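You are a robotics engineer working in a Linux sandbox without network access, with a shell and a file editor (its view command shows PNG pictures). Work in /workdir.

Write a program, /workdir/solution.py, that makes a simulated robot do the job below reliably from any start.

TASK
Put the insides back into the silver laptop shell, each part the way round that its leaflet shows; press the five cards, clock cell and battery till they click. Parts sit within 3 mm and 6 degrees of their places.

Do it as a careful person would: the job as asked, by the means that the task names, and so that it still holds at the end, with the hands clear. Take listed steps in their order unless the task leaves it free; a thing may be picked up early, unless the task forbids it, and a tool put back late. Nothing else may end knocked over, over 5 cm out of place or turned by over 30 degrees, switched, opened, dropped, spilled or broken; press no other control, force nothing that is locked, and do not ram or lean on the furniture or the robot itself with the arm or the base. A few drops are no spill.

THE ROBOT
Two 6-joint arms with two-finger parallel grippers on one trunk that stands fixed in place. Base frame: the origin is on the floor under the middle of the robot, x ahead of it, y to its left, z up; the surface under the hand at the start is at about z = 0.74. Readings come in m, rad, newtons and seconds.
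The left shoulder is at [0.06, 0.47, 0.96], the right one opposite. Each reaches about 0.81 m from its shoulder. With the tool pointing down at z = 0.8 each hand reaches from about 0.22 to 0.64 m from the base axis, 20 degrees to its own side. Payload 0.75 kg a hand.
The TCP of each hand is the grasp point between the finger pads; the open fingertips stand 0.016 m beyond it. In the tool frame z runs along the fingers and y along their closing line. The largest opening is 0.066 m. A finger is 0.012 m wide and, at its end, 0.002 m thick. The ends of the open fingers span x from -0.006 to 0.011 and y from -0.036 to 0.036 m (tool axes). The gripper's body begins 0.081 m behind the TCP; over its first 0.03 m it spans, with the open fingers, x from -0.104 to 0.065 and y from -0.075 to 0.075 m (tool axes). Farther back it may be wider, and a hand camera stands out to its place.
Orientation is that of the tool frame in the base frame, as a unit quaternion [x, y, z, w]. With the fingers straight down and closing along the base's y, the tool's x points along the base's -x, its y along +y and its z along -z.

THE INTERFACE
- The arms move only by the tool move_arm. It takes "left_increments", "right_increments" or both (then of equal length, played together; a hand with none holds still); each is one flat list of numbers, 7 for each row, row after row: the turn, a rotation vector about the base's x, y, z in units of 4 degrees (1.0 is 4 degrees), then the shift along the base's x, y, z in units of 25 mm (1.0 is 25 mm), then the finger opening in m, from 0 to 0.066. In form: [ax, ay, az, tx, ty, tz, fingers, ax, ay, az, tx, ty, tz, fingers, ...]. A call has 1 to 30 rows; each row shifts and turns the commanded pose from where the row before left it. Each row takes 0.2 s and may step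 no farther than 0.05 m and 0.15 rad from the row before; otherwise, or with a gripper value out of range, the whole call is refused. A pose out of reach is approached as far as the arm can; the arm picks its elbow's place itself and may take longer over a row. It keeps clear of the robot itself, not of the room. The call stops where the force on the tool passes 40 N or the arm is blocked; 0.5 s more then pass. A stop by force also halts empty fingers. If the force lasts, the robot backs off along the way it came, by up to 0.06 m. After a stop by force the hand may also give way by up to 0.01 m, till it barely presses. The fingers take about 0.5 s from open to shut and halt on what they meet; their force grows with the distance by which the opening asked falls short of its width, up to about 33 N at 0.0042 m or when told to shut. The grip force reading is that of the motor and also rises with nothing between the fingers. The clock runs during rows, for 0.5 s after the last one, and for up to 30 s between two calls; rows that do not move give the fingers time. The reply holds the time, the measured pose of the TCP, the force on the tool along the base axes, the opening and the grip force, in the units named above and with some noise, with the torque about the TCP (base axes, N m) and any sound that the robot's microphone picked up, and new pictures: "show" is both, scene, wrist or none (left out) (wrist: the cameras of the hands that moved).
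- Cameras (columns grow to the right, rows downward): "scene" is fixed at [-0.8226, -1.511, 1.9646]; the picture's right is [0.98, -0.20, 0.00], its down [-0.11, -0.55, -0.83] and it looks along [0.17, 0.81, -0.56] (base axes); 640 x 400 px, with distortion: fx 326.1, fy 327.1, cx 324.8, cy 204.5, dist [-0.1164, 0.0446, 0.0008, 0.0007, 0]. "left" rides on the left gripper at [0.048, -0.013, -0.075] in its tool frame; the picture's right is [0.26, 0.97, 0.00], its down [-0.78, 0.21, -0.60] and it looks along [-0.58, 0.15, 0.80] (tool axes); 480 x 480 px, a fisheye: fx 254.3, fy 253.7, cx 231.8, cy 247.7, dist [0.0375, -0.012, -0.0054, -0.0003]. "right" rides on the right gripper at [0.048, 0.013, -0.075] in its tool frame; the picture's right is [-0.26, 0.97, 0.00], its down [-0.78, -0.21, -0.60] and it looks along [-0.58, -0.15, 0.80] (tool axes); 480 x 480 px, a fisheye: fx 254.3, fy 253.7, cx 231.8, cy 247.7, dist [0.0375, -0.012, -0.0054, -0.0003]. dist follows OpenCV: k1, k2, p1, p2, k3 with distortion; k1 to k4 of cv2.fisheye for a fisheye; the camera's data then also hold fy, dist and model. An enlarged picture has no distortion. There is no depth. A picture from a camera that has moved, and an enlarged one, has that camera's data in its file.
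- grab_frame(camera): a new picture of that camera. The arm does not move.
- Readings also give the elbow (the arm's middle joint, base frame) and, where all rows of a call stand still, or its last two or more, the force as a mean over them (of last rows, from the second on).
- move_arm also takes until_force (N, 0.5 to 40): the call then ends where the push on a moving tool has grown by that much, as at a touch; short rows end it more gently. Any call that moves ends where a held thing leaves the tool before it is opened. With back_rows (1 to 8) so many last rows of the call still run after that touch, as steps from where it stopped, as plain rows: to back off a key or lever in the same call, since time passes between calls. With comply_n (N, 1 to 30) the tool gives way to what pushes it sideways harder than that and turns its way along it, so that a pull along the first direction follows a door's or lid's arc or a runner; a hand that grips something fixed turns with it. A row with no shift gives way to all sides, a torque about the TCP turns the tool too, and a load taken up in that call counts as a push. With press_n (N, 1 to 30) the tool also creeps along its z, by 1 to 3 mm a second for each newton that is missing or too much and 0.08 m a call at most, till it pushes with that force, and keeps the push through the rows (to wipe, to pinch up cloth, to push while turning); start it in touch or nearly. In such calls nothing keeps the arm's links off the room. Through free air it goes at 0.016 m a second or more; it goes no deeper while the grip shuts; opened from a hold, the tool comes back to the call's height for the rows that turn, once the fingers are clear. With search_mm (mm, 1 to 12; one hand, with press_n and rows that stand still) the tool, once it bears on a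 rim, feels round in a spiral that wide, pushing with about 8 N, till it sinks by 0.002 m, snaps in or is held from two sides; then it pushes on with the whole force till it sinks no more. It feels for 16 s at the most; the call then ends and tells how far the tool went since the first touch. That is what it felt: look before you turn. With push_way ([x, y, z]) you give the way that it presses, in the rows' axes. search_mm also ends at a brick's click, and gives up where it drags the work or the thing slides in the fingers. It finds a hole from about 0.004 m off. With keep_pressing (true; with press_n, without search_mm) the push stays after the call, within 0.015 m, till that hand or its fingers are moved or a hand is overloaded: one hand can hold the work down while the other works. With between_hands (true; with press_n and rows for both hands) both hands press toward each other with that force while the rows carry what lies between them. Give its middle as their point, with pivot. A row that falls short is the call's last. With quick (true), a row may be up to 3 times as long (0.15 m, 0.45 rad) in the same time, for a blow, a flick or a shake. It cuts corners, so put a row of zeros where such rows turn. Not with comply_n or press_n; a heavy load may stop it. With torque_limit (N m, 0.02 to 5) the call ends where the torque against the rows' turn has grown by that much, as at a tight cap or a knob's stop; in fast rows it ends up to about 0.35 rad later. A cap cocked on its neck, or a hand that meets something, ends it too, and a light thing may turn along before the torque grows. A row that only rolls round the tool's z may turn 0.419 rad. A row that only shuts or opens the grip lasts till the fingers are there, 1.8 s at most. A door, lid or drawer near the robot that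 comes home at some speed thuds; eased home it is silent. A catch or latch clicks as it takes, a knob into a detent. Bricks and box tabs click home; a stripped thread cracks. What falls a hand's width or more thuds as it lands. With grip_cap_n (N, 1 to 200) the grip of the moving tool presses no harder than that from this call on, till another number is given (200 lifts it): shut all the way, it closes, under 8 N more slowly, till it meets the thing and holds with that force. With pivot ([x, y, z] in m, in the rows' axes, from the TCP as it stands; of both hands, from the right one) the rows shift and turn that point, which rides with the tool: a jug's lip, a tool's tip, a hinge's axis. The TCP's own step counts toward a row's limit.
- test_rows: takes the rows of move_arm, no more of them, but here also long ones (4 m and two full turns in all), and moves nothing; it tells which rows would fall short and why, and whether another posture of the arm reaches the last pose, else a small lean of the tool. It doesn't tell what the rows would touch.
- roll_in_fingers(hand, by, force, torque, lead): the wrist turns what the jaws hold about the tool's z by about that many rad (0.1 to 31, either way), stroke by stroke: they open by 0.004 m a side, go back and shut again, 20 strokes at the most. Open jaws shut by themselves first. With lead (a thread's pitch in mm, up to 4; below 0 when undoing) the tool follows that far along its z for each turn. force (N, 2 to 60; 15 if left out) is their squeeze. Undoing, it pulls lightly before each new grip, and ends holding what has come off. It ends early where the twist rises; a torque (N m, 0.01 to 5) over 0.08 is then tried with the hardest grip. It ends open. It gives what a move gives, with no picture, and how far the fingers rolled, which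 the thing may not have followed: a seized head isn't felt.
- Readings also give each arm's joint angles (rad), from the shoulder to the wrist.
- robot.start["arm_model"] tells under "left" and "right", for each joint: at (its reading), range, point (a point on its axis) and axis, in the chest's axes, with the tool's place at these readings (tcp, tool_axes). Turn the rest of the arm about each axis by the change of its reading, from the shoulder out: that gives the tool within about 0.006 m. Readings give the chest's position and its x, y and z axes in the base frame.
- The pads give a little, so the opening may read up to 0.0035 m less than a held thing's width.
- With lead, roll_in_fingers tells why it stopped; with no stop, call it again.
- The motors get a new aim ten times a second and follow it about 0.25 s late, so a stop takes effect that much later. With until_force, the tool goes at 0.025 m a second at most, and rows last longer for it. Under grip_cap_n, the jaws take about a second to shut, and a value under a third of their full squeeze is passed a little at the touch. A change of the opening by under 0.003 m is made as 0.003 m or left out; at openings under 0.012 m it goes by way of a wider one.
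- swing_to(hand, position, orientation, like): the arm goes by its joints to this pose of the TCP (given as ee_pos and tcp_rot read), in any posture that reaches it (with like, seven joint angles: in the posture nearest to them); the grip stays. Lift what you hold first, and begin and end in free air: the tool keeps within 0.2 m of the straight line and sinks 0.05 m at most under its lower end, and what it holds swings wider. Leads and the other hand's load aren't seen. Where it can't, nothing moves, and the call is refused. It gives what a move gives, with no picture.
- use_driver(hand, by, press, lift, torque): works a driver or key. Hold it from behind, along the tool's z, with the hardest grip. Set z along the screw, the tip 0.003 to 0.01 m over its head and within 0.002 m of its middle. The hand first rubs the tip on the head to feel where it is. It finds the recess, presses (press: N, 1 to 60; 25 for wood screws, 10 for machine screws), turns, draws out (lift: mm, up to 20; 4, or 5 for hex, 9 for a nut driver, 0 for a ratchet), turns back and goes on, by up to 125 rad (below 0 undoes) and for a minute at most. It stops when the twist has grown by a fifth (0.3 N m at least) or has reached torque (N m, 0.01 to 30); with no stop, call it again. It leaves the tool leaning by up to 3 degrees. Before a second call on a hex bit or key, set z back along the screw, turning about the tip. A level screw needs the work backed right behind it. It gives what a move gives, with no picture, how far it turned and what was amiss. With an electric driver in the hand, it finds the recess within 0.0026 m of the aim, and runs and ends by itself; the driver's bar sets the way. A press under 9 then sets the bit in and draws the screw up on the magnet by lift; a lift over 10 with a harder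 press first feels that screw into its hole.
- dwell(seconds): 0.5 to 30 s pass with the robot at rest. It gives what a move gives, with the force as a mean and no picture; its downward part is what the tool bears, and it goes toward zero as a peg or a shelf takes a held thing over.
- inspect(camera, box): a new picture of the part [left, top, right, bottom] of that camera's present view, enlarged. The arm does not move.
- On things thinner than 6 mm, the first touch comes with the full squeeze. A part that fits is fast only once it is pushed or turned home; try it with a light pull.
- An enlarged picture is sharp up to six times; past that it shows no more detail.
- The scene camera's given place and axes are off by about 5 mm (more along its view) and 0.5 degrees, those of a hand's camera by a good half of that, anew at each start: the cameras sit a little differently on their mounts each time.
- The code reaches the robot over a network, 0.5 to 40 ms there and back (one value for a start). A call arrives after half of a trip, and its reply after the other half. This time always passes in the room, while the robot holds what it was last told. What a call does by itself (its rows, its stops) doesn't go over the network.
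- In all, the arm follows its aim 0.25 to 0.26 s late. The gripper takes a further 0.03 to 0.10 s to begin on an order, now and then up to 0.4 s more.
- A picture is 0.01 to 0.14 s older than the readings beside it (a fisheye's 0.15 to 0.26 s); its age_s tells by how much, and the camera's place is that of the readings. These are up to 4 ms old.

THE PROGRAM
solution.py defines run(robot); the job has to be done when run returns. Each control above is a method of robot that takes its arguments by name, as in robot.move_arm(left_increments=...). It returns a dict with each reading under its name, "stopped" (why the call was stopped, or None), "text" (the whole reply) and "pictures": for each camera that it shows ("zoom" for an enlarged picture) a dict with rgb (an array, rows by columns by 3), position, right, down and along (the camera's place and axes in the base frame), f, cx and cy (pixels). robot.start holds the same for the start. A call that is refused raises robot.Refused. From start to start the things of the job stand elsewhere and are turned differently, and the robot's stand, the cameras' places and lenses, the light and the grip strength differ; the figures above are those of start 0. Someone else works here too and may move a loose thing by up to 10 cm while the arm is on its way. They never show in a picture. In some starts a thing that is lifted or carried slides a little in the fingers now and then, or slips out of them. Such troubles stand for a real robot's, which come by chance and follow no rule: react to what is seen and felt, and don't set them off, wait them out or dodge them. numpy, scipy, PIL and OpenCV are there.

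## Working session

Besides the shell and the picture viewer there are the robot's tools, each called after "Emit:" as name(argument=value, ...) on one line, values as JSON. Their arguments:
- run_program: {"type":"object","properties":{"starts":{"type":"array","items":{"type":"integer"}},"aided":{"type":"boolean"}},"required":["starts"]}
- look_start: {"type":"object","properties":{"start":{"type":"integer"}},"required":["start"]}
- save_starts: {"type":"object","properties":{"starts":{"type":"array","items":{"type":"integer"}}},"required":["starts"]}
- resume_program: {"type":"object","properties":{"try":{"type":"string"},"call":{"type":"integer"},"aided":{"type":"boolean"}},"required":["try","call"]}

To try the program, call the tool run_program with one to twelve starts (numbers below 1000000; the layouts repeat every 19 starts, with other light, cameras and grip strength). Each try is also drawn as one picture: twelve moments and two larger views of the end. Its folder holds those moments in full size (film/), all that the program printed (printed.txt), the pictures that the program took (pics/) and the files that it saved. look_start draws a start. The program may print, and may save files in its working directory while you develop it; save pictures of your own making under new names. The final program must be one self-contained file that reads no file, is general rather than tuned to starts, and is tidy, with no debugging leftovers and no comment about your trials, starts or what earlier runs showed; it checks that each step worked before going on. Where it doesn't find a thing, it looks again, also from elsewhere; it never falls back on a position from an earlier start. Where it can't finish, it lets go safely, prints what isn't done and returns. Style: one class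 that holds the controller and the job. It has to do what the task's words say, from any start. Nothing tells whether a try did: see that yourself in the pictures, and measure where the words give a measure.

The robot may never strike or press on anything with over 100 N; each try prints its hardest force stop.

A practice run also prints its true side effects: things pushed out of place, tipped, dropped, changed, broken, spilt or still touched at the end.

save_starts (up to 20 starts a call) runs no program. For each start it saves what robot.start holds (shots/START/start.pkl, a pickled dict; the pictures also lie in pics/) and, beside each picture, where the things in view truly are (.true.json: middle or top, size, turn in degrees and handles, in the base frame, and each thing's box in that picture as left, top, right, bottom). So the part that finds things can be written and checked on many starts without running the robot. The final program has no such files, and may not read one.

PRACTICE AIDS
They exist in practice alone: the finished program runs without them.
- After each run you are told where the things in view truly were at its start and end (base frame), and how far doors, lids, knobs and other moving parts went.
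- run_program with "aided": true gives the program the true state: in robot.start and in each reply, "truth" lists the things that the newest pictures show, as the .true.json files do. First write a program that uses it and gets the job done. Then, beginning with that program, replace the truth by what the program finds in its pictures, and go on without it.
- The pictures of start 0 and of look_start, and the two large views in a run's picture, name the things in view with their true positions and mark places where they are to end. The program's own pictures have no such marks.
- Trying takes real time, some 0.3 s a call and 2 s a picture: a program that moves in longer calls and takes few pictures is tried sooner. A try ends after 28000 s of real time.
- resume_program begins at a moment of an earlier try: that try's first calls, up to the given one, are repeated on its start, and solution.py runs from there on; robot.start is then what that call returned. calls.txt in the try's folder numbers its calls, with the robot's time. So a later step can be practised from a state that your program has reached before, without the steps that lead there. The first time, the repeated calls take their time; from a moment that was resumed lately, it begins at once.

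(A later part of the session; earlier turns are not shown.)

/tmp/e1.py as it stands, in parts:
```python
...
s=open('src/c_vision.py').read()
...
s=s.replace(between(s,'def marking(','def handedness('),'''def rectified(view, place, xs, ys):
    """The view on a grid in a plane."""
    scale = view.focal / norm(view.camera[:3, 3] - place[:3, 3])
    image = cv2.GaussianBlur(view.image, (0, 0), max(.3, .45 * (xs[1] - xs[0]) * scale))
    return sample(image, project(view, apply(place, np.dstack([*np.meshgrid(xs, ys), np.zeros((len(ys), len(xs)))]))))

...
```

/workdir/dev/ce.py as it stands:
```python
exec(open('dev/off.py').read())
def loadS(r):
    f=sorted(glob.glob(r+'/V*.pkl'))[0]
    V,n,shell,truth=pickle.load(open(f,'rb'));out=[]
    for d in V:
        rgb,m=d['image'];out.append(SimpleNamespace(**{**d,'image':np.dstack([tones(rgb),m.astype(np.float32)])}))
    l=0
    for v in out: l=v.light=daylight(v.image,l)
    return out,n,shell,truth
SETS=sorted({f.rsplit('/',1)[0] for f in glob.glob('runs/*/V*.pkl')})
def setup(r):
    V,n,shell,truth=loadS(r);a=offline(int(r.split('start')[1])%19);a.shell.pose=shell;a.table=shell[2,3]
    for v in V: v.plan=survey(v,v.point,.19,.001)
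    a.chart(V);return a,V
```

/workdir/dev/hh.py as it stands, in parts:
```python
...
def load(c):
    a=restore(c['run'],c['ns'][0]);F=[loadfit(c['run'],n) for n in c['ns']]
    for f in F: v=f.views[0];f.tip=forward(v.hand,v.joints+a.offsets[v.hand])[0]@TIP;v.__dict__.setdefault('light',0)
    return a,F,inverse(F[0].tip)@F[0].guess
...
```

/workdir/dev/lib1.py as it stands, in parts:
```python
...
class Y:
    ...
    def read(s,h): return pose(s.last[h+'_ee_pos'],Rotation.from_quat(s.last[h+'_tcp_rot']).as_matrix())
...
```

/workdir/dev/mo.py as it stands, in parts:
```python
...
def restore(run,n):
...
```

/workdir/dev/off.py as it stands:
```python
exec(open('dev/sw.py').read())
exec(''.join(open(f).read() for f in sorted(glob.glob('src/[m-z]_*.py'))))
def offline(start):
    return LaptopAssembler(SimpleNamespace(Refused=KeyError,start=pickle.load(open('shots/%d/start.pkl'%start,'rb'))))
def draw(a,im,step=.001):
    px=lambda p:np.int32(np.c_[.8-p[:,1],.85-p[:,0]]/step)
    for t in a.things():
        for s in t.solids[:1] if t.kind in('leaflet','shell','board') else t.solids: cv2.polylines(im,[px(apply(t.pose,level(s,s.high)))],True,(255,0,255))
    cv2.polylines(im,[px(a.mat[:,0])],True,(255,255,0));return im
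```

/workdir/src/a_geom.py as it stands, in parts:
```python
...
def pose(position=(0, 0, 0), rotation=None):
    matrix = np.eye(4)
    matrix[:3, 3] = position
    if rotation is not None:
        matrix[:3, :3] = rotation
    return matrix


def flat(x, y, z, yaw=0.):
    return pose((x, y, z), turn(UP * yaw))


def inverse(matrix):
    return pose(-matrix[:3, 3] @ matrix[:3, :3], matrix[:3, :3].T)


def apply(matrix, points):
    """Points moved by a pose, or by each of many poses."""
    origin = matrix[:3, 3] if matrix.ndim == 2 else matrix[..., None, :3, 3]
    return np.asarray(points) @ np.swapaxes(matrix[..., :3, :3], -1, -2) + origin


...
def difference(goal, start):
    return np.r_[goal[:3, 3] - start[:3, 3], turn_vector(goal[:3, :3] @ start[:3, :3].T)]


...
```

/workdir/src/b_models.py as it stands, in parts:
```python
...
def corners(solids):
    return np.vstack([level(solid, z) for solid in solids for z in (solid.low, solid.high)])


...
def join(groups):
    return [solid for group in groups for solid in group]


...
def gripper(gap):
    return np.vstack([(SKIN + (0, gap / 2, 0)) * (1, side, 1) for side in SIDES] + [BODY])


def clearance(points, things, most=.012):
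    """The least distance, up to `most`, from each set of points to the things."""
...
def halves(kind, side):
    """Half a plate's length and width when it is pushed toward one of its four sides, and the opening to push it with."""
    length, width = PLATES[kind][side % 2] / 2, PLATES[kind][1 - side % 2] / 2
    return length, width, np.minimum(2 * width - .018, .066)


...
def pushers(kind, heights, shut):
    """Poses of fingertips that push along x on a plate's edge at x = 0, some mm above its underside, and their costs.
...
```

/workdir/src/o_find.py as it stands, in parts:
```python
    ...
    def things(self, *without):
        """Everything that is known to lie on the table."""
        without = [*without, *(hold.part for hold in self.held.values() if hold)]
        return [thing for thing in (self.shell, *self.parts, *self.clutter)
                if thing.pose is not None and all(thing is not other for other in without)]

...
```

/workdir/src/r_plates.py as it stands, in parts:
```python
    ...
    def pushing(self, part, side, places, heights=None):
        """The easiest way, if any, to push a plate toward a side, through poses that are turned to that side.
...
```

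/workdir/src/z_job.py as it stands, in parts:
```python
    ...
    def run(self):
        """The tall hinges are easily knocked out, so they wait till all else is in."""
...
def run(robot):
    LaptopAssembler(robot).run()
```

```bash
cd /workdir; cat src/r_plates.py; bash dev/s.sh 064_start90 964 1045 160 | head -120; nproc; free -g
```

```text
    # The caddy and the drive.

    def easiest(self, part, paths, costs, gap, margin):
        """Out of some paths for the fingertips, the easiest that an arm can follow without touching other things."""
        totals = []
        for hand in HANDS:
            smooth = np.abs(np.diff(self.solve(hand, paths), axis=1)).max((1, 2)) < 1.2
            totals.append(np.where(smooth, self.strain(hand, paths).mean(1) + costs, np.inf))
        for index in np.argsort(totals, axis=None)[:np.isfinite(totals).sum()]:
            hand, choice = divmod(index, len(paths))
            if clearance(apply(paths[choice], gripper(gap)), self.things(part), margin).min() >= margin:
                return SimpleNamespace(hand=HANDS[hand], choice=choice, path=paths[choice], cost=totals[hand][choice], gap=gap)

    def floor_plan(self, part):
        """A function that tells how far points x + i y lie from other things, and one that tells how far from the mat's edge."""
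        step, maps = .002, np.zeros((2, 900, 900), np.uint8)
        for thing in self.things(part):
            for solid in thing.solids:
                cv2.fillConvexPoly(maps[0], np.int32(np.rint((apply(thing.pose, level(solid, 0))[:, :2] + (0, .9)) / step)), 1)
        cv2.fillConvexPoly(maps[1], np.int32((self.mat + (0, .9)) / step), 1)
        maps = [cv2.distanceTransform(mask, cv2.DIST_L2, 5) * step for mask in (1 - maps[0], maps[1])]
        return [lambda points, image=image: image[tuple(np.clip(np.rint(np.array([points.imag + .9, points.real]) / step), 0, 899).astype(int))]
                for image in maps]

    def berths(self, part):
        """Poses along the shell's rim where a plate can be tipped up, each with the easiest way to do that."""
        (length, _, _), (paths, costs), found = PLATES[part.kind], levers(part.kind, 15), []
        paths = np.concatenate([flat(-.006, 0, 0) @ paths[:, :1], paths], 1)
        for side, (out, along) in enumerate([(.185, .1225), (.1225, .185)] * 2):
            for across in np.arange(.004 - along, along - .004, .012):
                place, grip = (self.shell.pose @ flat(0, 0, 0, side * np.pi / 2) @ flat(-out - length / 2, y, 0)
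                               for y in (across, np.clip(across, .028 - along, along - .028)))
                tries = sum(norm((place - tried)[:3, 3]) < .04 for kind, tried in self.tried_berths if kind == part.kind)
                if tries < 3 and clearance(apply(place, footprint(part.solids))[None], self.things(part, *self.assembly(self.shell)))[0] > .004:
                    way = self.easiest(part, grip @ paths, costs, WIDEST, 1.5 * MM)
                    if way:
                        way.place, way.grip, way.cost = place, grip, way.cost + 4 * max(0, abs(across) + .06 - along) / .06
                        found.append(way)
        return found

    def pushing(self, part, side, places, heights=None):
        """The easiest way, if any, to push a plate toward a side, through poses that are turned to that side.
        Fingers that start near the table's edge keep higher, so that they cannot catch on it."""
        length, _, gap = halves(part.kind, side)
        rears = np.array([places[0] @ flat(-.005, 0, 0), *places]) @ flat(-length, 0, 0)
        heights = heights or ((4.5, 7) if cv2.pointPolygonTest(self.mat, rears[0, :2, 3], True) > .035 else (7,))
        for shut in (False, True)[:1 + (norm(rears[-1, :3, 3] - rears[0, :3, 3]) < .09)]:
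            tips, costs = pushers(part.kind, heights, shut)
            way = self.easiest(part, rears @ tips[:, None], costs, 0 if shut else gap, .6 * MM)
            if way:
                way.places = places
                return way

    def next_push(self, part, berths):
        """The first of the fewest steady pushes that take a plate to a berth, from a search over places scattered on the mat."""
        room, inland = self.floor_plan(part)
        outline = np.concatenate([np.linspace(a, b, 8, endpoint=False) for a, b in pairwise(
            np.array([(1, 1), (-1, 1), (-1, -1), (1, -1), (1, 1)]) * PLATES[part.kind][:2] / 2 @ (1, 1j))])
        known = np.array([(complex(*place[:2, 3]), yaw_of(place)) for place in (part.pose, *(berth.place for berth in berths))])
        random = np.random.default_rng(0).random((3, 90000))
        nodes = np.c_[.15 + .55 * random[0] + 1.4j * (random[1] - .5), 2 * np.pi * random[2]]
        edge = .3 * PLATES[part.kind][0]
        nodes = nodes[inland(nodes[:, 0]) > edge]
        for point in outline:
            nodes = nodes[room(nodes[:, 0] + np.exp(1j * nodes[:, 1]) * point) > .007]
        detour = np.abs(nodes[:, 0] - known[0, 0]) + np.abs(nodes[:, :1] - known[1:, 0]).min(1)
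        nodes = np.vstack([known, nodes[np.argsort(detour * random[0, :len(nodes)] ** .3)[:2000]]])
        ends = np.array([berth.cost / 3 for berth in berths])
        remaining = np.r_[0, ends, 1 + (3 * np.abs(nodes[len(known):, :1] - known[1:, 0]) + ends).min(1)]
        brink = 100 * np.maximum(0, STAND + .03 + .5 * PLATES[part.kind][0] - nodes[:, 0].real)

        tips = np.concatenate([pushers(part.kind, (4.5,), shut)[0] for shut in (False, True)])
        places = level_poses(nodes[:, 0], np.exp(1j * nodes[:, 1]), self.table)[:, None]
        able = np.array([np.hstack([self.allowed(hand, places @ flat(0, 0, 0, side * np.pi / 2) @ flat(-halves(part.kind, side)[0], 0, 0) @ tips)
                                    for hand in HANDS]) for side in range(4)])
        queue, firsts, waiting = [(0, 0, 0, 0)], [None] * len(nodes), np.ones(len(nodes), bool)
        while queue:
            _, cost, here, before = heappop(queue)
            if not waiting[here]:
                continue
            way, angle = twist(nodes[before], nodes[here])
            side, across, _ = thrust(part.kind, way, angle)
            positions, headings = glide(nodes[before], way, angle, np.linspace(0, 1, int(abs(way) / .012) + 2))
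            push = here and self.pushing(part, side, level_poses(positions, headings * 1j ** side, self.table) @ flat(0, across, 0))
            if push is None:
                continue
            firsts[here], waiting[here] = firsts[before] or push, False
            if 0 < here < len(known):
                return firsts[here]
            way, angle = twist(nodes[here], nodes)
            side, across, slip = thrust(part.kind, way, angle)
            totals = cost + 1 + 3 * np.abs(way) + .5 * slip ** 2 + brink
            near = np.flatnonzero((slip < 1) & (np.abs(way) < .2) & waiting)
            near = near[(able[side[near], here] & able[side[near], near]).any(1)]
            positions, headings = glide(nodes[here], way[near], angle[near], np.linspace(0, 1, 11))
            rooms = room(positions[..., None] + headings[..., None] * outline).min(2)
            free = ((rooms >= np.minimum(np.linspace(rooms[:, 0], rooms[:, -1], 11).T - .002, .005)).all(1) & (rooms[:, 1:-2] > 0).all(1)
                    & (inland(positions) >= np.minimum(inland(positions[:, :1]), .9 * edge)).all(1))
            for index in near[free]:
                heappush(queue, (totals[index] + remaining[index], totals[index], index, here))

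    def shove(self, part, way):
        hand, first, places = way.hand, way.path[0], way.places
        self.travel(hand, shifted(first, UP * .025), opening=way.gap, grip_cap_n=200)
        touch = self.hover(hand, shifted(first, UP * .012))
        if self.lower(hand, first, 0, -1, touch) > 3 * MM:
            self.withdraw(hand)
            raise RuntimeError('the fingers met something beside it')
        self.move(hand, *way.path[1:], pace=.007, push=.7 * places[len(places) // 2, :3, 0], free=False)
        reached = places[norm(way.path[1:, :3, 3] - self.tip(hand)[:3, 3]).argmin()]
        self.withdraw(hand, -.004 * reached[:3, 0])
        self.update(part, reached @ inverse(places[0]) @ part.pose)

    def withdraw(self, hand, back=(0, 0, 0)):
        tip = shifted(self.tip(hand), back)
        self.move(hand, shifted(tip, UP * .004), self.raised(hand, tip, tip[2, 3] + .03), pace=.006)

    def stand_up(self, part, berth):
        """Presses a plate against the shell with one finger's pad, harder with each try, and tips it up on to its foot.
        The foot wedges the shell aside by about half the plate's thickness."""
        hand, ahead, (length, _, thickness) = berth.hand, berth.place[:3, 0], PLATES[part.kind]
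        vigour = min(1.4, 1 + .2 * sum(kind == part.kind for kind, _ in self.tried_berths))
        self.tried_berths.append((part.kind, berth.place))
        path = berth.grip @ levers(part.kind, 2)[0][berth.choice]
        offset = (part.pose - berth.place)[:3, 3] * (1, 1, 0)
        path = flat(*(offset - ahead * (offset @ ahead))) @ path
        first = shifted(path[0], ahead * (offset @ ahead - .006))
        self.travel(hand, shifted(first, UP * .025), opening=WIDEST, grip_cap_n=200)
        self.lower(hand, first, 0, -1, self.hover(hand, shifted(first, UP * .012)))
        self.move(hand, path[0], pace=.003, push=2 * ahead, free=False, wait=2)
        miss = (self.tip(hand) - path[0])[:3, 3]
        if abs(miss @ ahead) > .007:
            self.withdraw(hand, -.004 * ahead)
            raise RuntimeError('it does not lie against the shell')
        angles = np.radians(np.arange(2, 91, 2))[:, None]
        along, onward = ahead * np.cos(angles) - UP * np.sin(angles), ahead * np.sin(angles) + UP * np.cos(angles)
        push = along * np.interp(angles, np.radians([0, 60, 80, 90]), [3.5, 6, 5, 2]) + onward * np.cos(angles)
        rim = self.surface(apply(berth.place, (length / 2 + MM, 0, 0)), part) - self.table
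        overhang = np.maximum(0, thickness * np.sin(angles) - rim * np.abs(np.tan(angles)))
        yielding = vigour * thickness * np.interp(angles, np.radians([50, 90]), [0, .55])
        shifts = miss * (1, 1, 0) + ahead * (overhang + yielding)
        self.play(hand, [self.solve(hand, shifted(*step)) for step in zip(path[1:], shifts)], push=vigour * push, free=False, wait=2)
        self.move(hand, shifted(self.tip(hand), UP * .012), pace=.002)
        self.withdraw(hand)
        kind, lying = part.kind, flat(*offset) @ berth.place
        part.lying = SimpleNamespace(kind=kind, solids=part.solids, home=part.home, pose=lying)
        self.reshape(part, 'upright ' + kind)
        part.home = part.home @ flat(-SHORT[kind], 0, 0) @ tipped(kind, SLANT) @ upright(kind)
        part.pose = shifted(lying, -ahead * (offset @ ahead + thickness)) @ tipped(kind, np.pi / 2) @ upright(kind)
        before = self.shell.pose
        self.follow_shell(part.pose[:3, 3] + .1 * ahead)
        part.pose = self.shell.pose @ inverse(before) @ part.pose

    def flatten(self, part, place):
        vars(part).update(vars(part.lying), pose=place, lying=None, misses=0)

    def lay_down(self, hand):
        """With a plate's foot on the ground, lets its other end down on the lower finger and draws that out from under it."""
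        hold, tip, gap = self.held[hand], self.tip(hand), .05
        part, kind = hold.part, hold.part.lying.kind
        place = tip @ hold.place @ inverse(upright(kind)) @ inverse(tipped(kind, SLANT))
        place = flat(*place[:2, 3], self.table + .004, yaw_of(place)) @ flat(min(SHORT[kind], .006), 0, 0)
        paths, costs = [], []
        for side, lean, last in product(SIDES, (0, 15, -15, 30), np.arange(2, 22, 1.5)):
            axes = turn([0, SLANT - np.pi / 2, 0]) @ tool_axes(side * np.pi / 2, lean * DEG)
            under = turn([0, SLANT, 0]) @ (.013, 0, gap / 2)
            way = [pose(apply(tipped(kind, angle), (-PLATES[kind][0] / 2, 0, 0)) + under, axes) for angle in np.radians(np.linspace(26, last, 5))]
            paths.append(place @ np.array(way + [shifted(way[-1], (-out, 0, 0)) for out in (.008, .016, .024)]))
            costs.append(last / 3 + 4 * norm(turn_vector(paths[-1][0, :3, :3] @ tip[:3, :3].T)))
        costs = np.where(np.isfinite(self.strain(hand, np.array(paths)).sum(1)), costs, np.inf)
        room = [cost if np.isinf(cost) else cost + 5e3 * (.0015 - clearance(apply(path, gripper(gap)), self.things(), .0015).min())
                for cost, path in zip(costs, paths)]
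        self.held[hand] = None
        self.flatten(part, place)
        self.play(hand, [], opening=gap, wait=3, grip_cap_n=200)
        self.move(hand, *paths[np.argmin(room)], pace=.004)
        self.withdraw(hand)

    def nudge(self, part):
        """Pushes a plate that lies on or near its place toward it, from the side where it stands out most.
        While it does not budge, the other sides are tried in turn."""
        home, best = part.base.pose @ part.home, []
        if abs(yaw_of(inverse(home) @ part.pose)) > 30 * DEG:
            raise RuntimeError('it lies across the shell')
        for side in range(4):
            frame, (length, width, _) = flat(0, 0, 0, side * np.pi / 2), halves(part.kind, side)
            rear = apply(inverse(home @ frame) @ part.pose @ frame, [(-length, -width, 0), (-length, width, 0)])
            out, across, height = -length - rear[:, 0].min(), rear[:, 1].mean(), max(0, rear[:, 2].mean())
            best.append((min(out, .003) + height / 2, side, home @ frame @ [flat(x, across, height) for x in np.linspace(-out, .002, 5)]))
        way = self.pushing(part, *sorted(best)[-1 - part.misses % 4][1:], (3, 4, 5, 6, 7, 8))
        if not way:
            raise RuntimeError('the fingers have no room to push it home')
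        self.shove(part, way)

    def coax(self, part):
        """One step for a plate that lies flat."""
        if np.all(np.abs(apply(inverse(self.shell.pose), part.pose[:3, 3])[:2]) < (.185, .1225)):
            if part.misses > 5:
                raise RuntimeError('it is stuck short of its place')
            before = inverse(self.shell.pose) @ part.pose
            self.nudge(part)
            self.inspect(part)
            part.misses = part.misses + 1 if norm((inverse(self.shell.pose) @ part.pose - before)[:3, 3]) < MM else 0
            return
        berths = self.berths(part)
        way = None
        for berth in berths:
            miss = inverse(berth.place) @ part.pose
            if miss[0, 3] > -.015 and abs(miss[1, 3]) < .007 and abs(yaw_of(miss)) < 6 * DEG:
                return self.stand_up(part, berth)
            if miss[0, 3] > -.035 and abs(miss[1, 3]) < .007 and abs(yaw_of(miss)) < 20 * DEG:
                way = self.pushing(part, 0, np.array([part.pose, *self.tow_path(part, berth.place)]))
        way = way or berths and self.next_push(part, berths)
        return self.shove(part, way) if way else self.make_room(part)
964      fit ? q0.80 n377 [-0.1 -0.1 0.6 | -0.1 0.0 0.2] z1.8
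964      fit caddy q1.00 n107 [0.2 -0.5 -0.2 | -0.8 -0.3 -0.2] z-740.2
964    inspect caddy True [0.2 -0.5 -0.2 | -0.8 -0.4 -0.2][0.2 -0.5 -0.0 | -0.0 0.0 -0.2]
966      fit ? q0.61 n323 [-0.1 -0.4 0.2 | -0.0 0.1 0.2] z1.4
966      fit speaker q0.98 n127 [0.1 0.4 1.3 | 0.1 -0.0 -0.2] z-738.7
968      fit ? q0.64 n353 [-0.5 0.2 0.0 | 0.0 0.0 -0.4] z1.3
968      fit speaker q0.99 n360 [0.5 0.4 -0.0 | 0.4 -1.5 -0.0] z-740.0
968    inspect speaker True [0.5 0.4 0.0 | 0.9 -1.8 -0.1][0.5 0.4 0.0 | 0.0 0.0 -0.1]
971      fit ? q0.60 n236 [0.6 0.6 -0.1 | -0.0 0.0 0.0] z1.1
971      fit speaker q0.94 n129 [0.3 0.1 1.0 | 0.1 0.3 -0.1] z-739.0
974      fit ? q0.59 n308 [0.6 -0.0 -0.3 | 0.1 0.1 -0.2] z0.9
974      fit speaker q0.82 n309 [0.2 -0.1 -0.1 | -1.5 0.7 -0.6] z-740.1
974    inspect speaker True [-0.2 0.1 -0.1 | -1.1 -2.6 179.3][-0.2 0.1 0.0 | 0.0 0.0 179.4]
974  > sweep
1010  > spot drive
1010  > spot hinge
1010 STATE drive t=1874 cpu=121
1012   at [432.4 -190.3 4.1 | -0.1 0.3 88.1] ([0.431, -0.186, 0.751], -91.0, 0)
1012  > nudge drive
1015    lower h -1.5 miss [ 1.8  1.2  1.5 -2.8] bear 2.8/5.6
1017    shove right 37.5 to [434.0 -152.8 4.1 | -0.1 0.3 88.1]
1019      fit ? q0.84 n710 [0.7 -0.2 -0.1 | -0.1 -0.1 0.1] z1.1
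1019      fit drive q1.00 n439 [-0.2 0.0 -0.5 | 0.1 -0.3 -0.4] z-740.5
1019    inspect drive True [-0.2 -0.0 -0.5 | 0.1 -0.2 -0.4][-0.2 0.0 0.0 | 0.0 0.0 -0.4]
1019  > review
1021      fit ? q0.80 n512 [-0.6 -0.3 -0.0 | -0.0 0.1 0.1] z1.2
1021      fit jack q0.95 n123 [0.1 0.3 1.0 | 0.4 0.1 0.1] z-739.0
1023      fit ? q0.81 n514 [0.1 -0.3 -0.1 | 0.0 0.2 -0.0] z1.1
1023      fit jack q0.91 n316 [0.0 0.7 0.3 | 1.8 0.2 -0.1] z-739.7
1023    inspect jack True [0.0 0.8 0.5 | 2.2 0.2 -0.1][0.0 0.8 0.0 | 0.0 -0.0 -0.1]
1027      fit ? q0.92 n418 [0.2 0.3 -0.3 | 0.0 0.0 -0.0] z8.8
1027      fit pipe q0.72 n409 [1.1 -0.7 -2.7 | 0.1 -0.3 0.3] z-742.7
1029      fit ? q0.94 n263 [-0.4 0.3 -0.4 | 0.0 0.0 -0.1] z8.7
1029      fit pipe q0.68 n885 [0.8 -0.7 -1.3 | 0.1 -1.0 0.6] z-741.3
1029    inspect pipe True [0.9 -0.7 -1.5 | -0.0 -1.0 0.6][0.8 -0.6 0.0 | -0.0 0.0 0.5]
1032      fit ? q0.80 n364 [0.0 -0.1 -0.6 | 0.0 -0.0 0.1] z0.6
1032      fit port q0.97 n294 [0.1 -0.0 0.6 | -0.6 0.7 0.0] z-739.4
1035      fit ? q0.86 n506 [0.6 0.1 -0.1 | -0.0 -0.0 0.1] z1.1
1035      fit port q0.92 n740 [0.2 0.0 0.6 | 0.3 -0.1 -0.0] z-739.4
1035    inspect port True [0.2 0.0 0.6 | 0.1 -0.1 -0.0][0.2 0.0 0.0 | -0.0 0.0 -0.0]
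1037      fit ? q0.79 n526 [-0.2 1.1 0.0 | -0.0 0.1 -0.1] z1.2
1037      fit reader q1.00 n436 [0.0 -0.0 -0.1 | -0.3 0.8 -0.2] z-740.1
1039      fit ? q0.77 n529 [-0.4 -0.5 0.6 | -0.2 0.1 0.0] z1.8
1039      fit reader q0.97 n959 [0.0 0.0 -0.2 | -0.2 0.5 -0.3] z-740.2
1039    inspect reader True [0.0 0.0 -0.2 | 0.1 0.5 -0.2][0.0 0.0 0.0 | 0.0 0.0 -0.3]
1043      fit ? q0.77 n367 [0.5 -0.1 0.2 | -0.0 0.0 0.1] z1.5
1043      fit caddy q1.00 n107 [0.1 -0.5 -0.4 | -0.9 -0.1 -0.2] z-740.4
1043    inspect caddy True [0.1 -0.5 -0.4 | -1.0 -0.1 -0.3][0.1 -0.5 -0.0 | 0.0 -0.0 -0.2]
2
               total        used        free      shared  buff/cache   available
Mem:               3           0           2           0           0           3
Swap:              0           0           0
```

```bash
cd /workdir; cat > dev/replay.py <<'E'
"""usage: replay.py FILE RUN [LIMIT] : feeds a tape to a build and compares its calls"""
import sys,pickle,time,numpy as np,importlib.util
spec=importlib.util.spec_from_file_location('sol',sys.argv[1]);sol=importlib.util.module_from_spec(spec);spec.loader.exec_module(sol)
LIMIT=int(sys.argv[3]) if len(sys.argv)>3 else 10**9
class End(BaseException): pass
class Replay:
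    class Refused(Exception): pass
    def __init__(s,p): s.f=open(p,'rb');s.start=pickle.load(s.f);s.n=0;s.worst=0
    def __getattr__(s,k):
        def f(**kw):
            if s.n>=LIMIT: raise End('limit')
            try: k0,kw0,o=pickle.load(s.f)
            except EOFError: raise End('tape ended')
            s.n+=1
            if k!=k0 or set(kw)!=set(kw0): raise End('DIVERGED %s %s vs %s %s'%(k,list(kw),k0,list(kw0)))
            for key in kw:
                a,b=kw[key],kw0[key]
                if isinstance(a,str):
                    if a!=b: raise End('DIVERGED %s'%key)
                    continue
                a,b=np.array(a,float),np.array(b,float)
                if a.shape!=b.shape: raise End('DIVERGED %s %s shape %s %s'%(k,key,a.shape,b.shape))
                d=np.abs(a-b).max();s.worst=max(s.worst,d)
                if d>(1.5 if key=='box' else .02): raise End('DIVERGED %s %s by %g'%(k,key,d))
            if isinstance(o,str): raise s.Refused(o)
            return o
        return f
r=Replay('/workdir/runs/%s/tape.pkl'%sys.argv[2]);t=time.time()
try:
    sol.run(r)
    try: pickle.load(r.f);msg='TAPE LEFT OVER'
    except EOFError: msg='complete'
except End as e:
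    msg=str(e)
    if 'DIVERGED' in msg:
        import traceback;msg+=' in '+'>'.join(f.name for f in traceback.extract_tb(e.__traceback__)[2:])
print(sys.argv[2],msg,'calls',r.n,'worst %.2g'%r.worst,'%.0fs'%(time.time()-t))
E
mkdir -p /tmp/b; cat src/[a-z]_*.py > /tmp/b/old.py; ls -la runs/064_*/tape.pkl runs/063_*/tape.pkl; (python3 dev/replay.py /tmp/b/old.py 064_start90 & python3 dev/replay.py /tmp/b/old.py 064_start80; wait)
```

```text
-rw-r--r-- 1 agent agent 184565190 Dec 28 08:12 runs/064_start79/tape.pkl
-rw-r--r-- 1 agent agent 204720576 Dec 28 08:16 runs/064_start80/tape.pkl
-rw-r--r-- 1 agent agent 195914335 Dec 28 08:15 runs/064_start82/tape.pkl
-rw-r--r-- 1 agent agent 193177097 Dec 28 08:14 runs/064_start86/tape.pkl
-rw-r--r-- 1 agent agent 197088514 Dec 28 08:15 runs/064_start89/tape.pkl
-rw-r--r-- 1 agent agent 229523438 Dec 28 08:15 runs/064_start90/tape.pkl
-rw-r--r-- 1 agent agent 224651831 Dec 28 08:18 runs/064_start95/tape.pkl
064_start80 complete calls 1299 worst 0 176s
064_start90 complete calls 1284 worst 0 187sls: cannot access 'runs/063_*/tape.pkl': No such file or directory
```

```bash
cd /workdir; cat dev/mo.py; grep -n -e 'no room' -e STATE runs/064_start90/log.txt | sed -n 1,200p | grep -B2 -A1 'no room' | head -30; ls start0/pics; ls *.png dev/*.png 2>/dev/null | head -40
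```

```text
# mosaic of sweeps with the charted clutter: python3 dev/mo.py runs/X/V0080.pkl ...
exec(open('dev/ce.py').read())
def loadF(f):
    V,n,shell,truth=pickle.load(open(f,'rb'));out=[]
    for d in V:
        rgb,m=d['image'];out.append(SimpleNamespace(**{**d,'image':np.dstack([tones(rgb),m.astype(np.float32)])}))
    l=0
    for v in out: l=v.light=daylight(v.image,l)
    return out,n,shell,truth
def mos(V,step=.0015,x1=1.0):
    X,Y=np.meshgrid(np.arange(x1,.12,-step),np.arange(.8,-.72,-step),indexing='ij');P=np.dstack([X,Y,0*X+.748]);best=np.full(X.shape,-9.);out=np.zeros(X.shape+(3,),np.uint8)
    for v in V:
        im=sample(v.image,project(v,P));r=unit(P-v.camera[:3,3]);s=np.where(im[...,3]>.99,-r[...,2],-10);m=s>best;best[m]=s[m];out[m]=np.clip(np.exp(im[m][:,:3])-14,0,255)
    return out
if __name__=='__main__':
    ims=[]
    for f in sys.argv[1:]:
        V,n,shell,truth=loadF(f);a=offline(0);a.shell.pose=shell;a.table=shell[2,3];a.chart(V);im=mos(V)
        px=lambda p:np.int32(np.c_[(.8-p[:,1])/.0015,(1.0-p[:,0])/.0015])
        for t in a.clutter:
            for s in t.solids[:1]+t.solids[-1:]: cv2.polylines(im,[px(s.outline)],True,(255,0,0),1)
        cv2.polylines(im,[px(a.mat[:,0])],True,(0,255,0),1);cv2.putText(im,f,(5,15),0,.5,(255,0,255));ims.append(im)
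    cols=2 if len(ims)>2 else 1
    while len(ims)%cols: ims.append(0*ims[0])
    cv2.imwrite('/tmp/a.png',np.vstack([np.hstack(ims[i:i+cols]) for i in range(0,len(ims),cols)])[...,::-1])
def restore(run,n):
    st=[s for s in sorted(glob.glob(run+'/state*.pkl')) if int(s[-8:-4])<=n][-1]
    a=offline(0);d,_=pickle.load(open(st,'rb'));vars(a).update(d)
    a.shell.solids=SHAPES['shell']
    for t in a.clutter+a.bare+[p.lying for p in a.parts if p.lying]:
        for s in t.solids: s.bounds=s.outline.min(0),s.outline.max(0)
    for p in a.parts: p.solids=SHAPES[p.kind];vars(p).setdefault('shunned',[]);vars(p).setdefault('misses',0)
    return a
395:724 STATE upright drive t=1372 cpu=91
440:757 STATE drive t=1422 cpu=93
443:759   SETBACK in nudge the fingers have no room to push it home
444:759 LETGO RuntimeError: the fingers have no room to push it home
447:761 STATE drive t=1427 cpu=94
450:763   SETBACK in nudge the fingers have no room to push it home
451:763 LETGO RuntimeError: the fingers have no room to push it home
454:765 STATE drive t=1431 cpu=95
457:767   SETBACK in nudge the fingers have no room to push it home
458:767 LETGO RuntimeError: the fingers have no room to push it home
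461:769 STATE drive t=1436 cpu=96
464:771   SETBACK in nudge the fingers have no room to push it home
465:771 LETGO RuntimeError: the fingers have no room to push it home
468:773 STATE drive t=1441 cpu=96
471:775   SETBACK in nudge the fingers have no room to push it home
472:775 LETGO RuntimeError: the fingers have no room to push it home
475:777 STATE drive t=1446 cpu=97
478:779   SETBACK in nudge the fingers have no room to push it home
479:779 LETGO RuntimeError: the fingers have no room to push it home
482:781 STATE drive t=1450 cpu=98
485:783   SETBACK in nudge the fingers have no room to push it home
486:783 LETGO RuntimeError: the fingers have no room to push it home
489:785 STATE drive t=1455 cpu=99
492:787   SETBACK in nudge the fingers have no room to push it home
493:787 LETGO RuntimeError: the fingers have no room to push it home
496:789 STATE speaker t=1460 cpu=100
000_left.json
000_left.png
000_right.json
000_right.png
000_scene.json
000_scene.png
dev/leaf.png
```

```bash
cd /workdir; cat dev/ce.py; cat > /tmp/t.py <<'E'
__name__='x'; exec(open('dev/mo.py').read())
a=restore('runs/064_start90',761)
part=[p for p in a.parts if p.kind=='drive'][0]
home, best = part.base.pose @ part.home, []
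for side in range(4):
    frame, (length, width, gap) = flat(0, 0, 0, side * np.pi / 2), halves(part.kind, side)
    rear = apply(inverse(home @ frame) @ part.pose @ frame, [(-length, -width, 0), (-length, width, 0)])
    out, across, height = -length - rear[:, 0].min(), rear[:, 1].mean(), max(0, rear[:, 2].mean())
    play=width-gap/2-.007
    for aside in (0,play,-play):
        w=a.pushing(part,side,home @ frame @ [flat(x, across+aside, height) for x in np.linspace(-out, .002, 5)],(3,4,5,6,7,8))
        print(side,round(out*1e3,1),round(aside*1e3,1),w and (w.hand,w.gap,round(w.cost,2)))
E
python3 /tmp/t.py
```

```text
exec(open('dev/off.py').read())
def loadS(r):
    f=sorted(glob.glob(r+'/V*.pkl'))[0]
    V,n,shell,truth=pickle.load(open(f,'rb'));out=[]
    for d in V:
        rgb,m=d['image'];out.append(SimpleNamespace(**{**d,'image':np.dstack([tones(rgb),m.astype(np.float32)])}))
    l=0
    for v in out: l=v.light=daylight(v.image,l)
    return out,n,shell,truth
SETS=sorted({f.rsplit('/',1)[0] for f in glob.glob('runs/*/V*.pkl')})
def setup(r):
    V,n,shell,truth=loadS(r);a=offline(int(r.split('start')[1])%19);a.shell.pose=shell;a.table=shell[2,3]
    for v in V: v.plan=survey(v,v.point,.19,.001)
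    a.chart(V);return a,V
0 29.5 0.0 None
0 29.5 23.5 None
0 29.5 -23.5 None
1 -0.1 0.0 ('right', 0, np.float64(2.71))
1 -0.1 24.3 ('right', 0, np.float64(2.69))
1 -0.1 -24.3 ('right', 0, np.float64(2.74))
2 -28.6 0.0 ('right', np.float64(0.066), np.float64(2.33))
2 -28.6 23.5 ('right', 0, np.float64(3.32))
2 -28.6 -23.5 ('right', 0, np.float64(3.16))
3 1.0 0.0 ('right', np.float64(0.066), np.float64(1.94))
3 1.0 24.3 ('right', np.float64(0.066), np.float64(1.89))
3 1.0 -24.3 ('right', np.float64(0.066), np.float64(1.6))
```

View /workdir/dev/leaf.png

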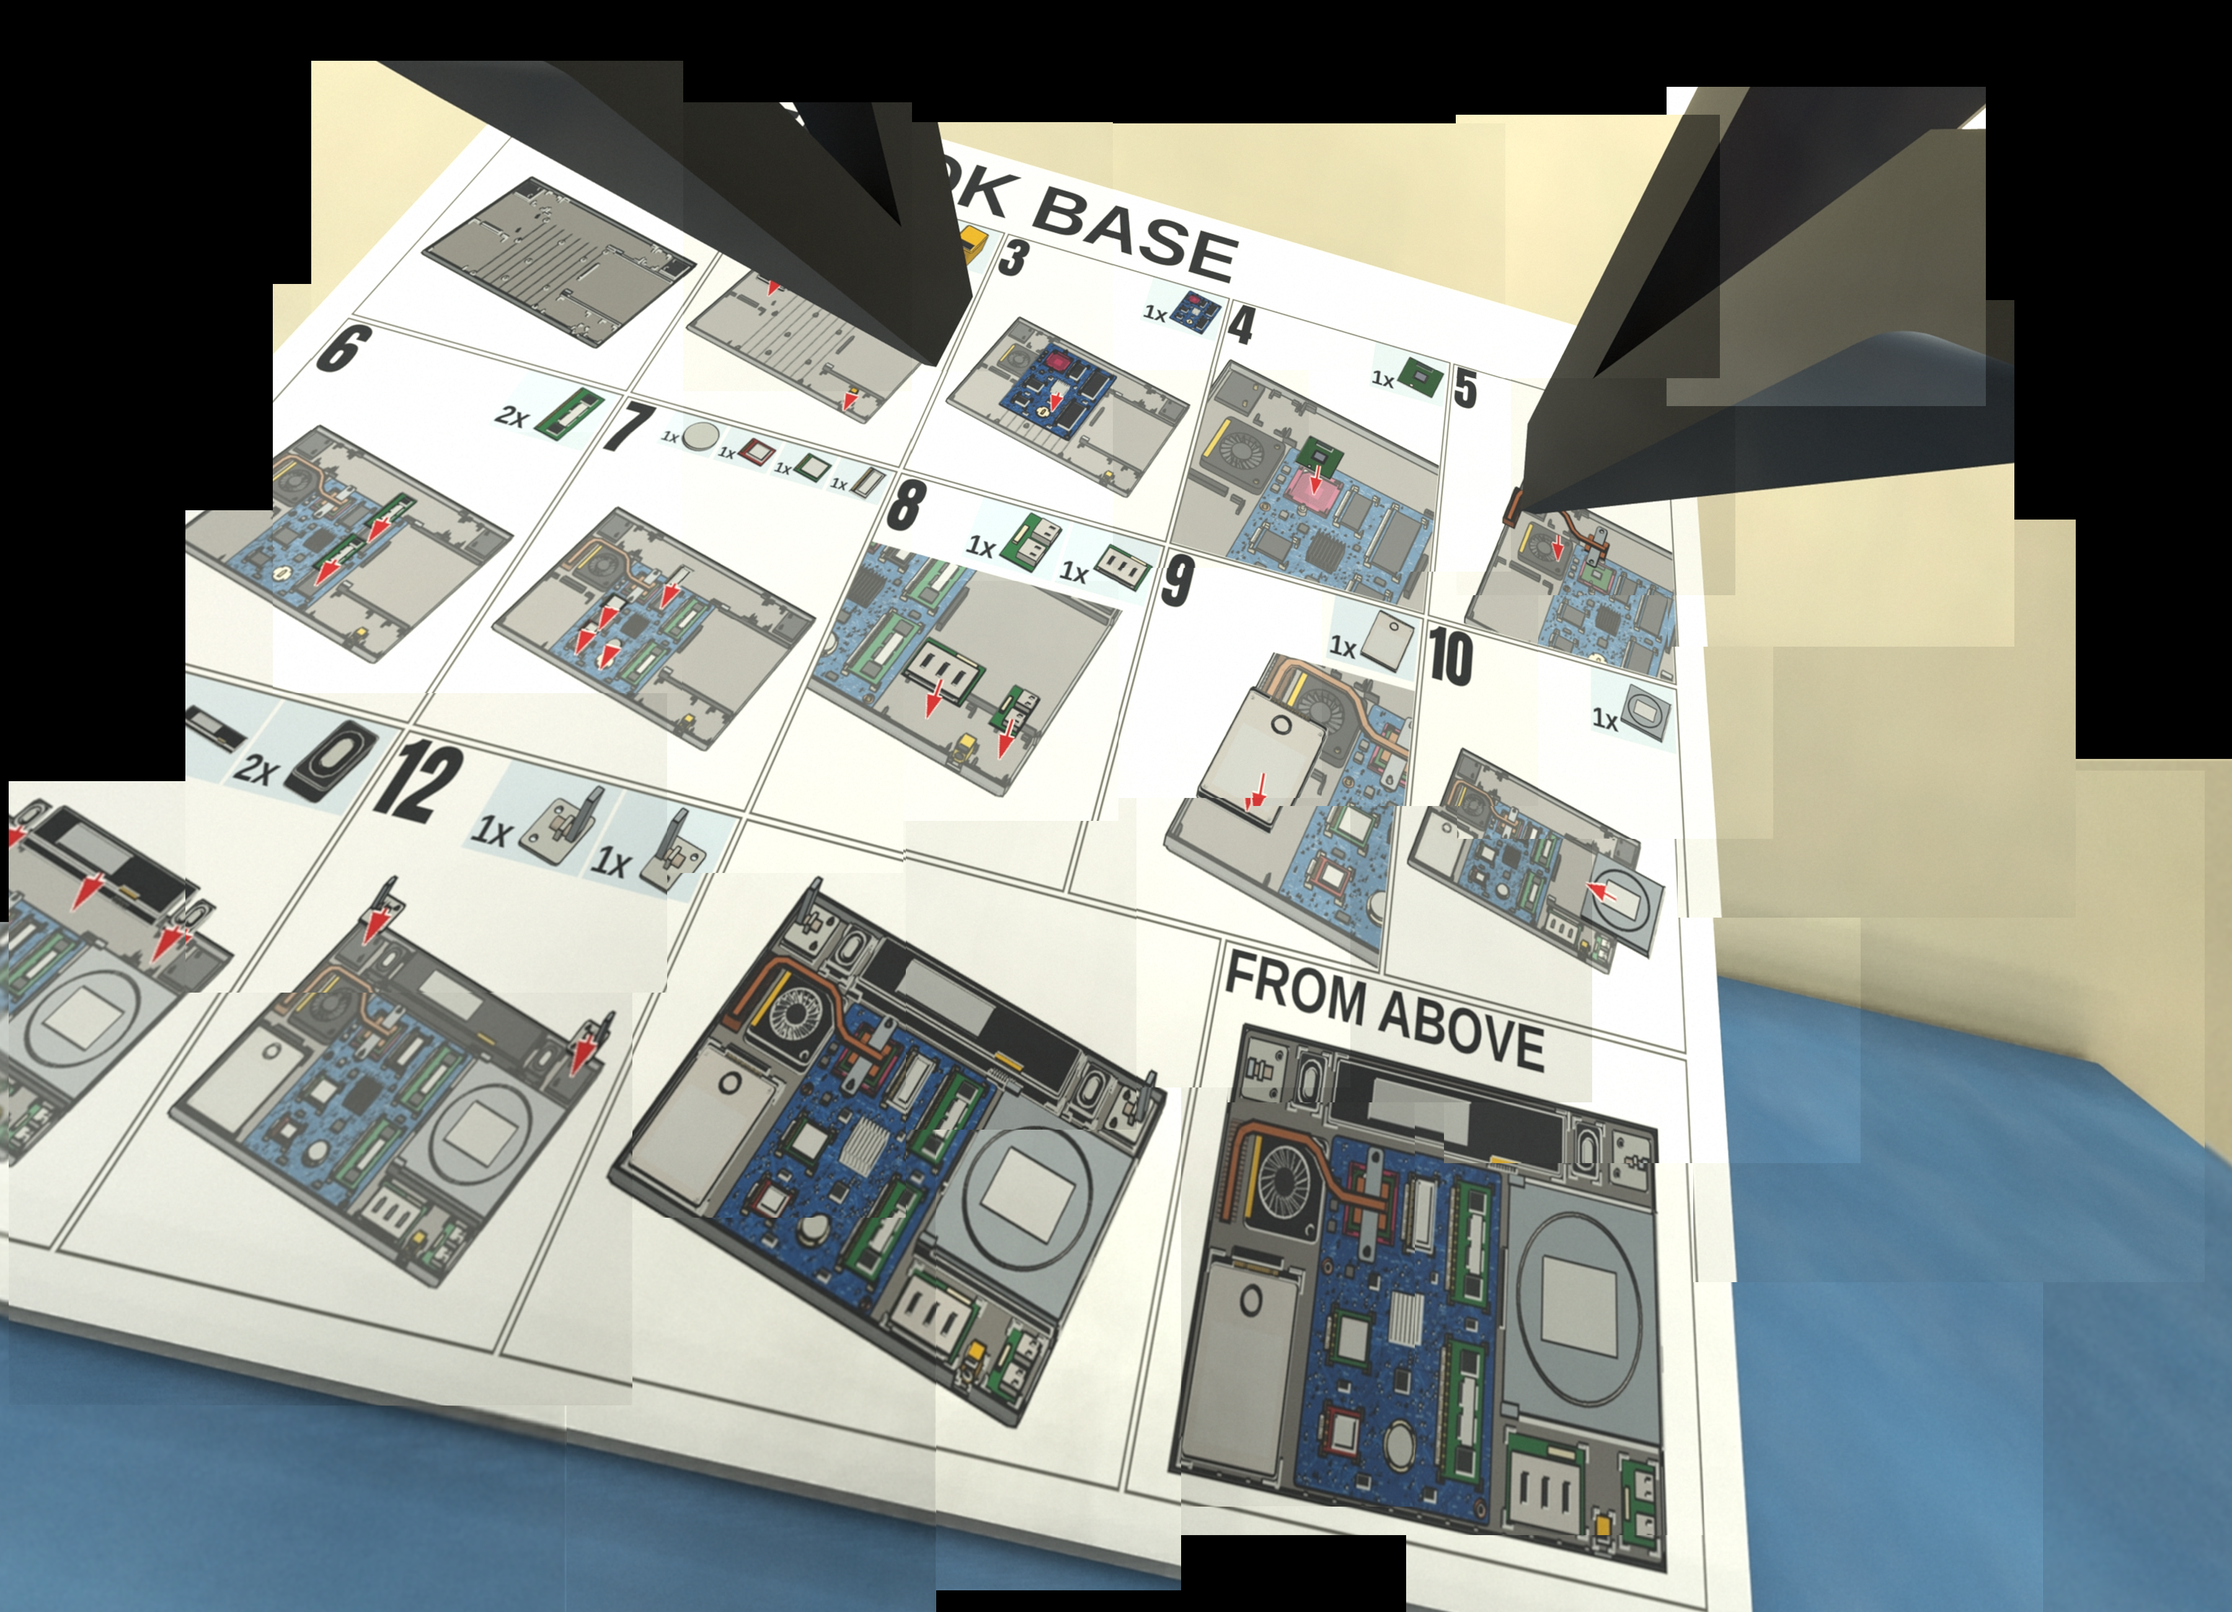

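```bash
cd /workdir; cat > /tmp/t.py <<'E'
__name__='x'; exec(open('dev/mo.py').read())
np.set_printoptions(precision=1,suppress=True,linewidth=200)
for n in (761,1010):
    a=restore('runs/064_start90',n)
    part=[p for p in a.parts if p.kind=='drive'][0]
    home=part.base.pose@part.home
    print(n,'drive',difference(inverse(home)@part.pose,np.eye(4))*1e3)
    for t in a.clutter:
        if t.kind=='pad': print('pad in home frame',apply(inverse(home),apply(t.pose,corners(t.solids)))[4:]*1e3)
    rear=home@flat(-.06435-.0295-.005,0,0)
    tips,c=pushers('drive',(3,4,5,6,7,8),False)
    for t in a.things(part):
        cl=clearance(apply(rear@tips,gripper(.066)),[t])
        if cl.min()<.005: print(t.kind,cl.max()*1e3)
E
python3 /tmp/t.py; grep -n -i -e pad -e pedestal -e stand runs/064_start90/printed.txt | head; ls runs/064_start90 | grep -v pkl; python3 dev/mo.py $(ls runs/064_start90/V*.pkl | tail -3)
```

```text
761 drive [-29.1   0.5  -0.4   3.1  12.7  -7.1]
pad in home frame [[408.7 -10.6   9.5]
 [412.  -94.5   9.5]
 [579.8 -87.9   9.4]
 [576.5  -4.    9.4]]
pad in home frame [[-337.3   24.4    9.6]
 [-330.5 -147.5    9.6]
 [ -82.7 -137.8    9.5]
 [ -89.4   34.     9.5]]
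pad -1.5403346922527195
1010 drive [-36.2   2.3  -3.1  -1.7   1.7   6.4]
pad in home frame [[408.   -9.1   9.5]
 [411.5 -93.    9.5]
 [579.4 -86.1   9.4]
 [575.9  -2.1   9.4]]
pad in home frame [[-378.3   89.     9.6]
 [-429.8  -73.8    9.6]
 [-190.4 -149.4    9.6]
 [-139.    13.5    9.5]]
calls.txt
film
film.png
log.txt
pics
printed.txt
solution.py
```

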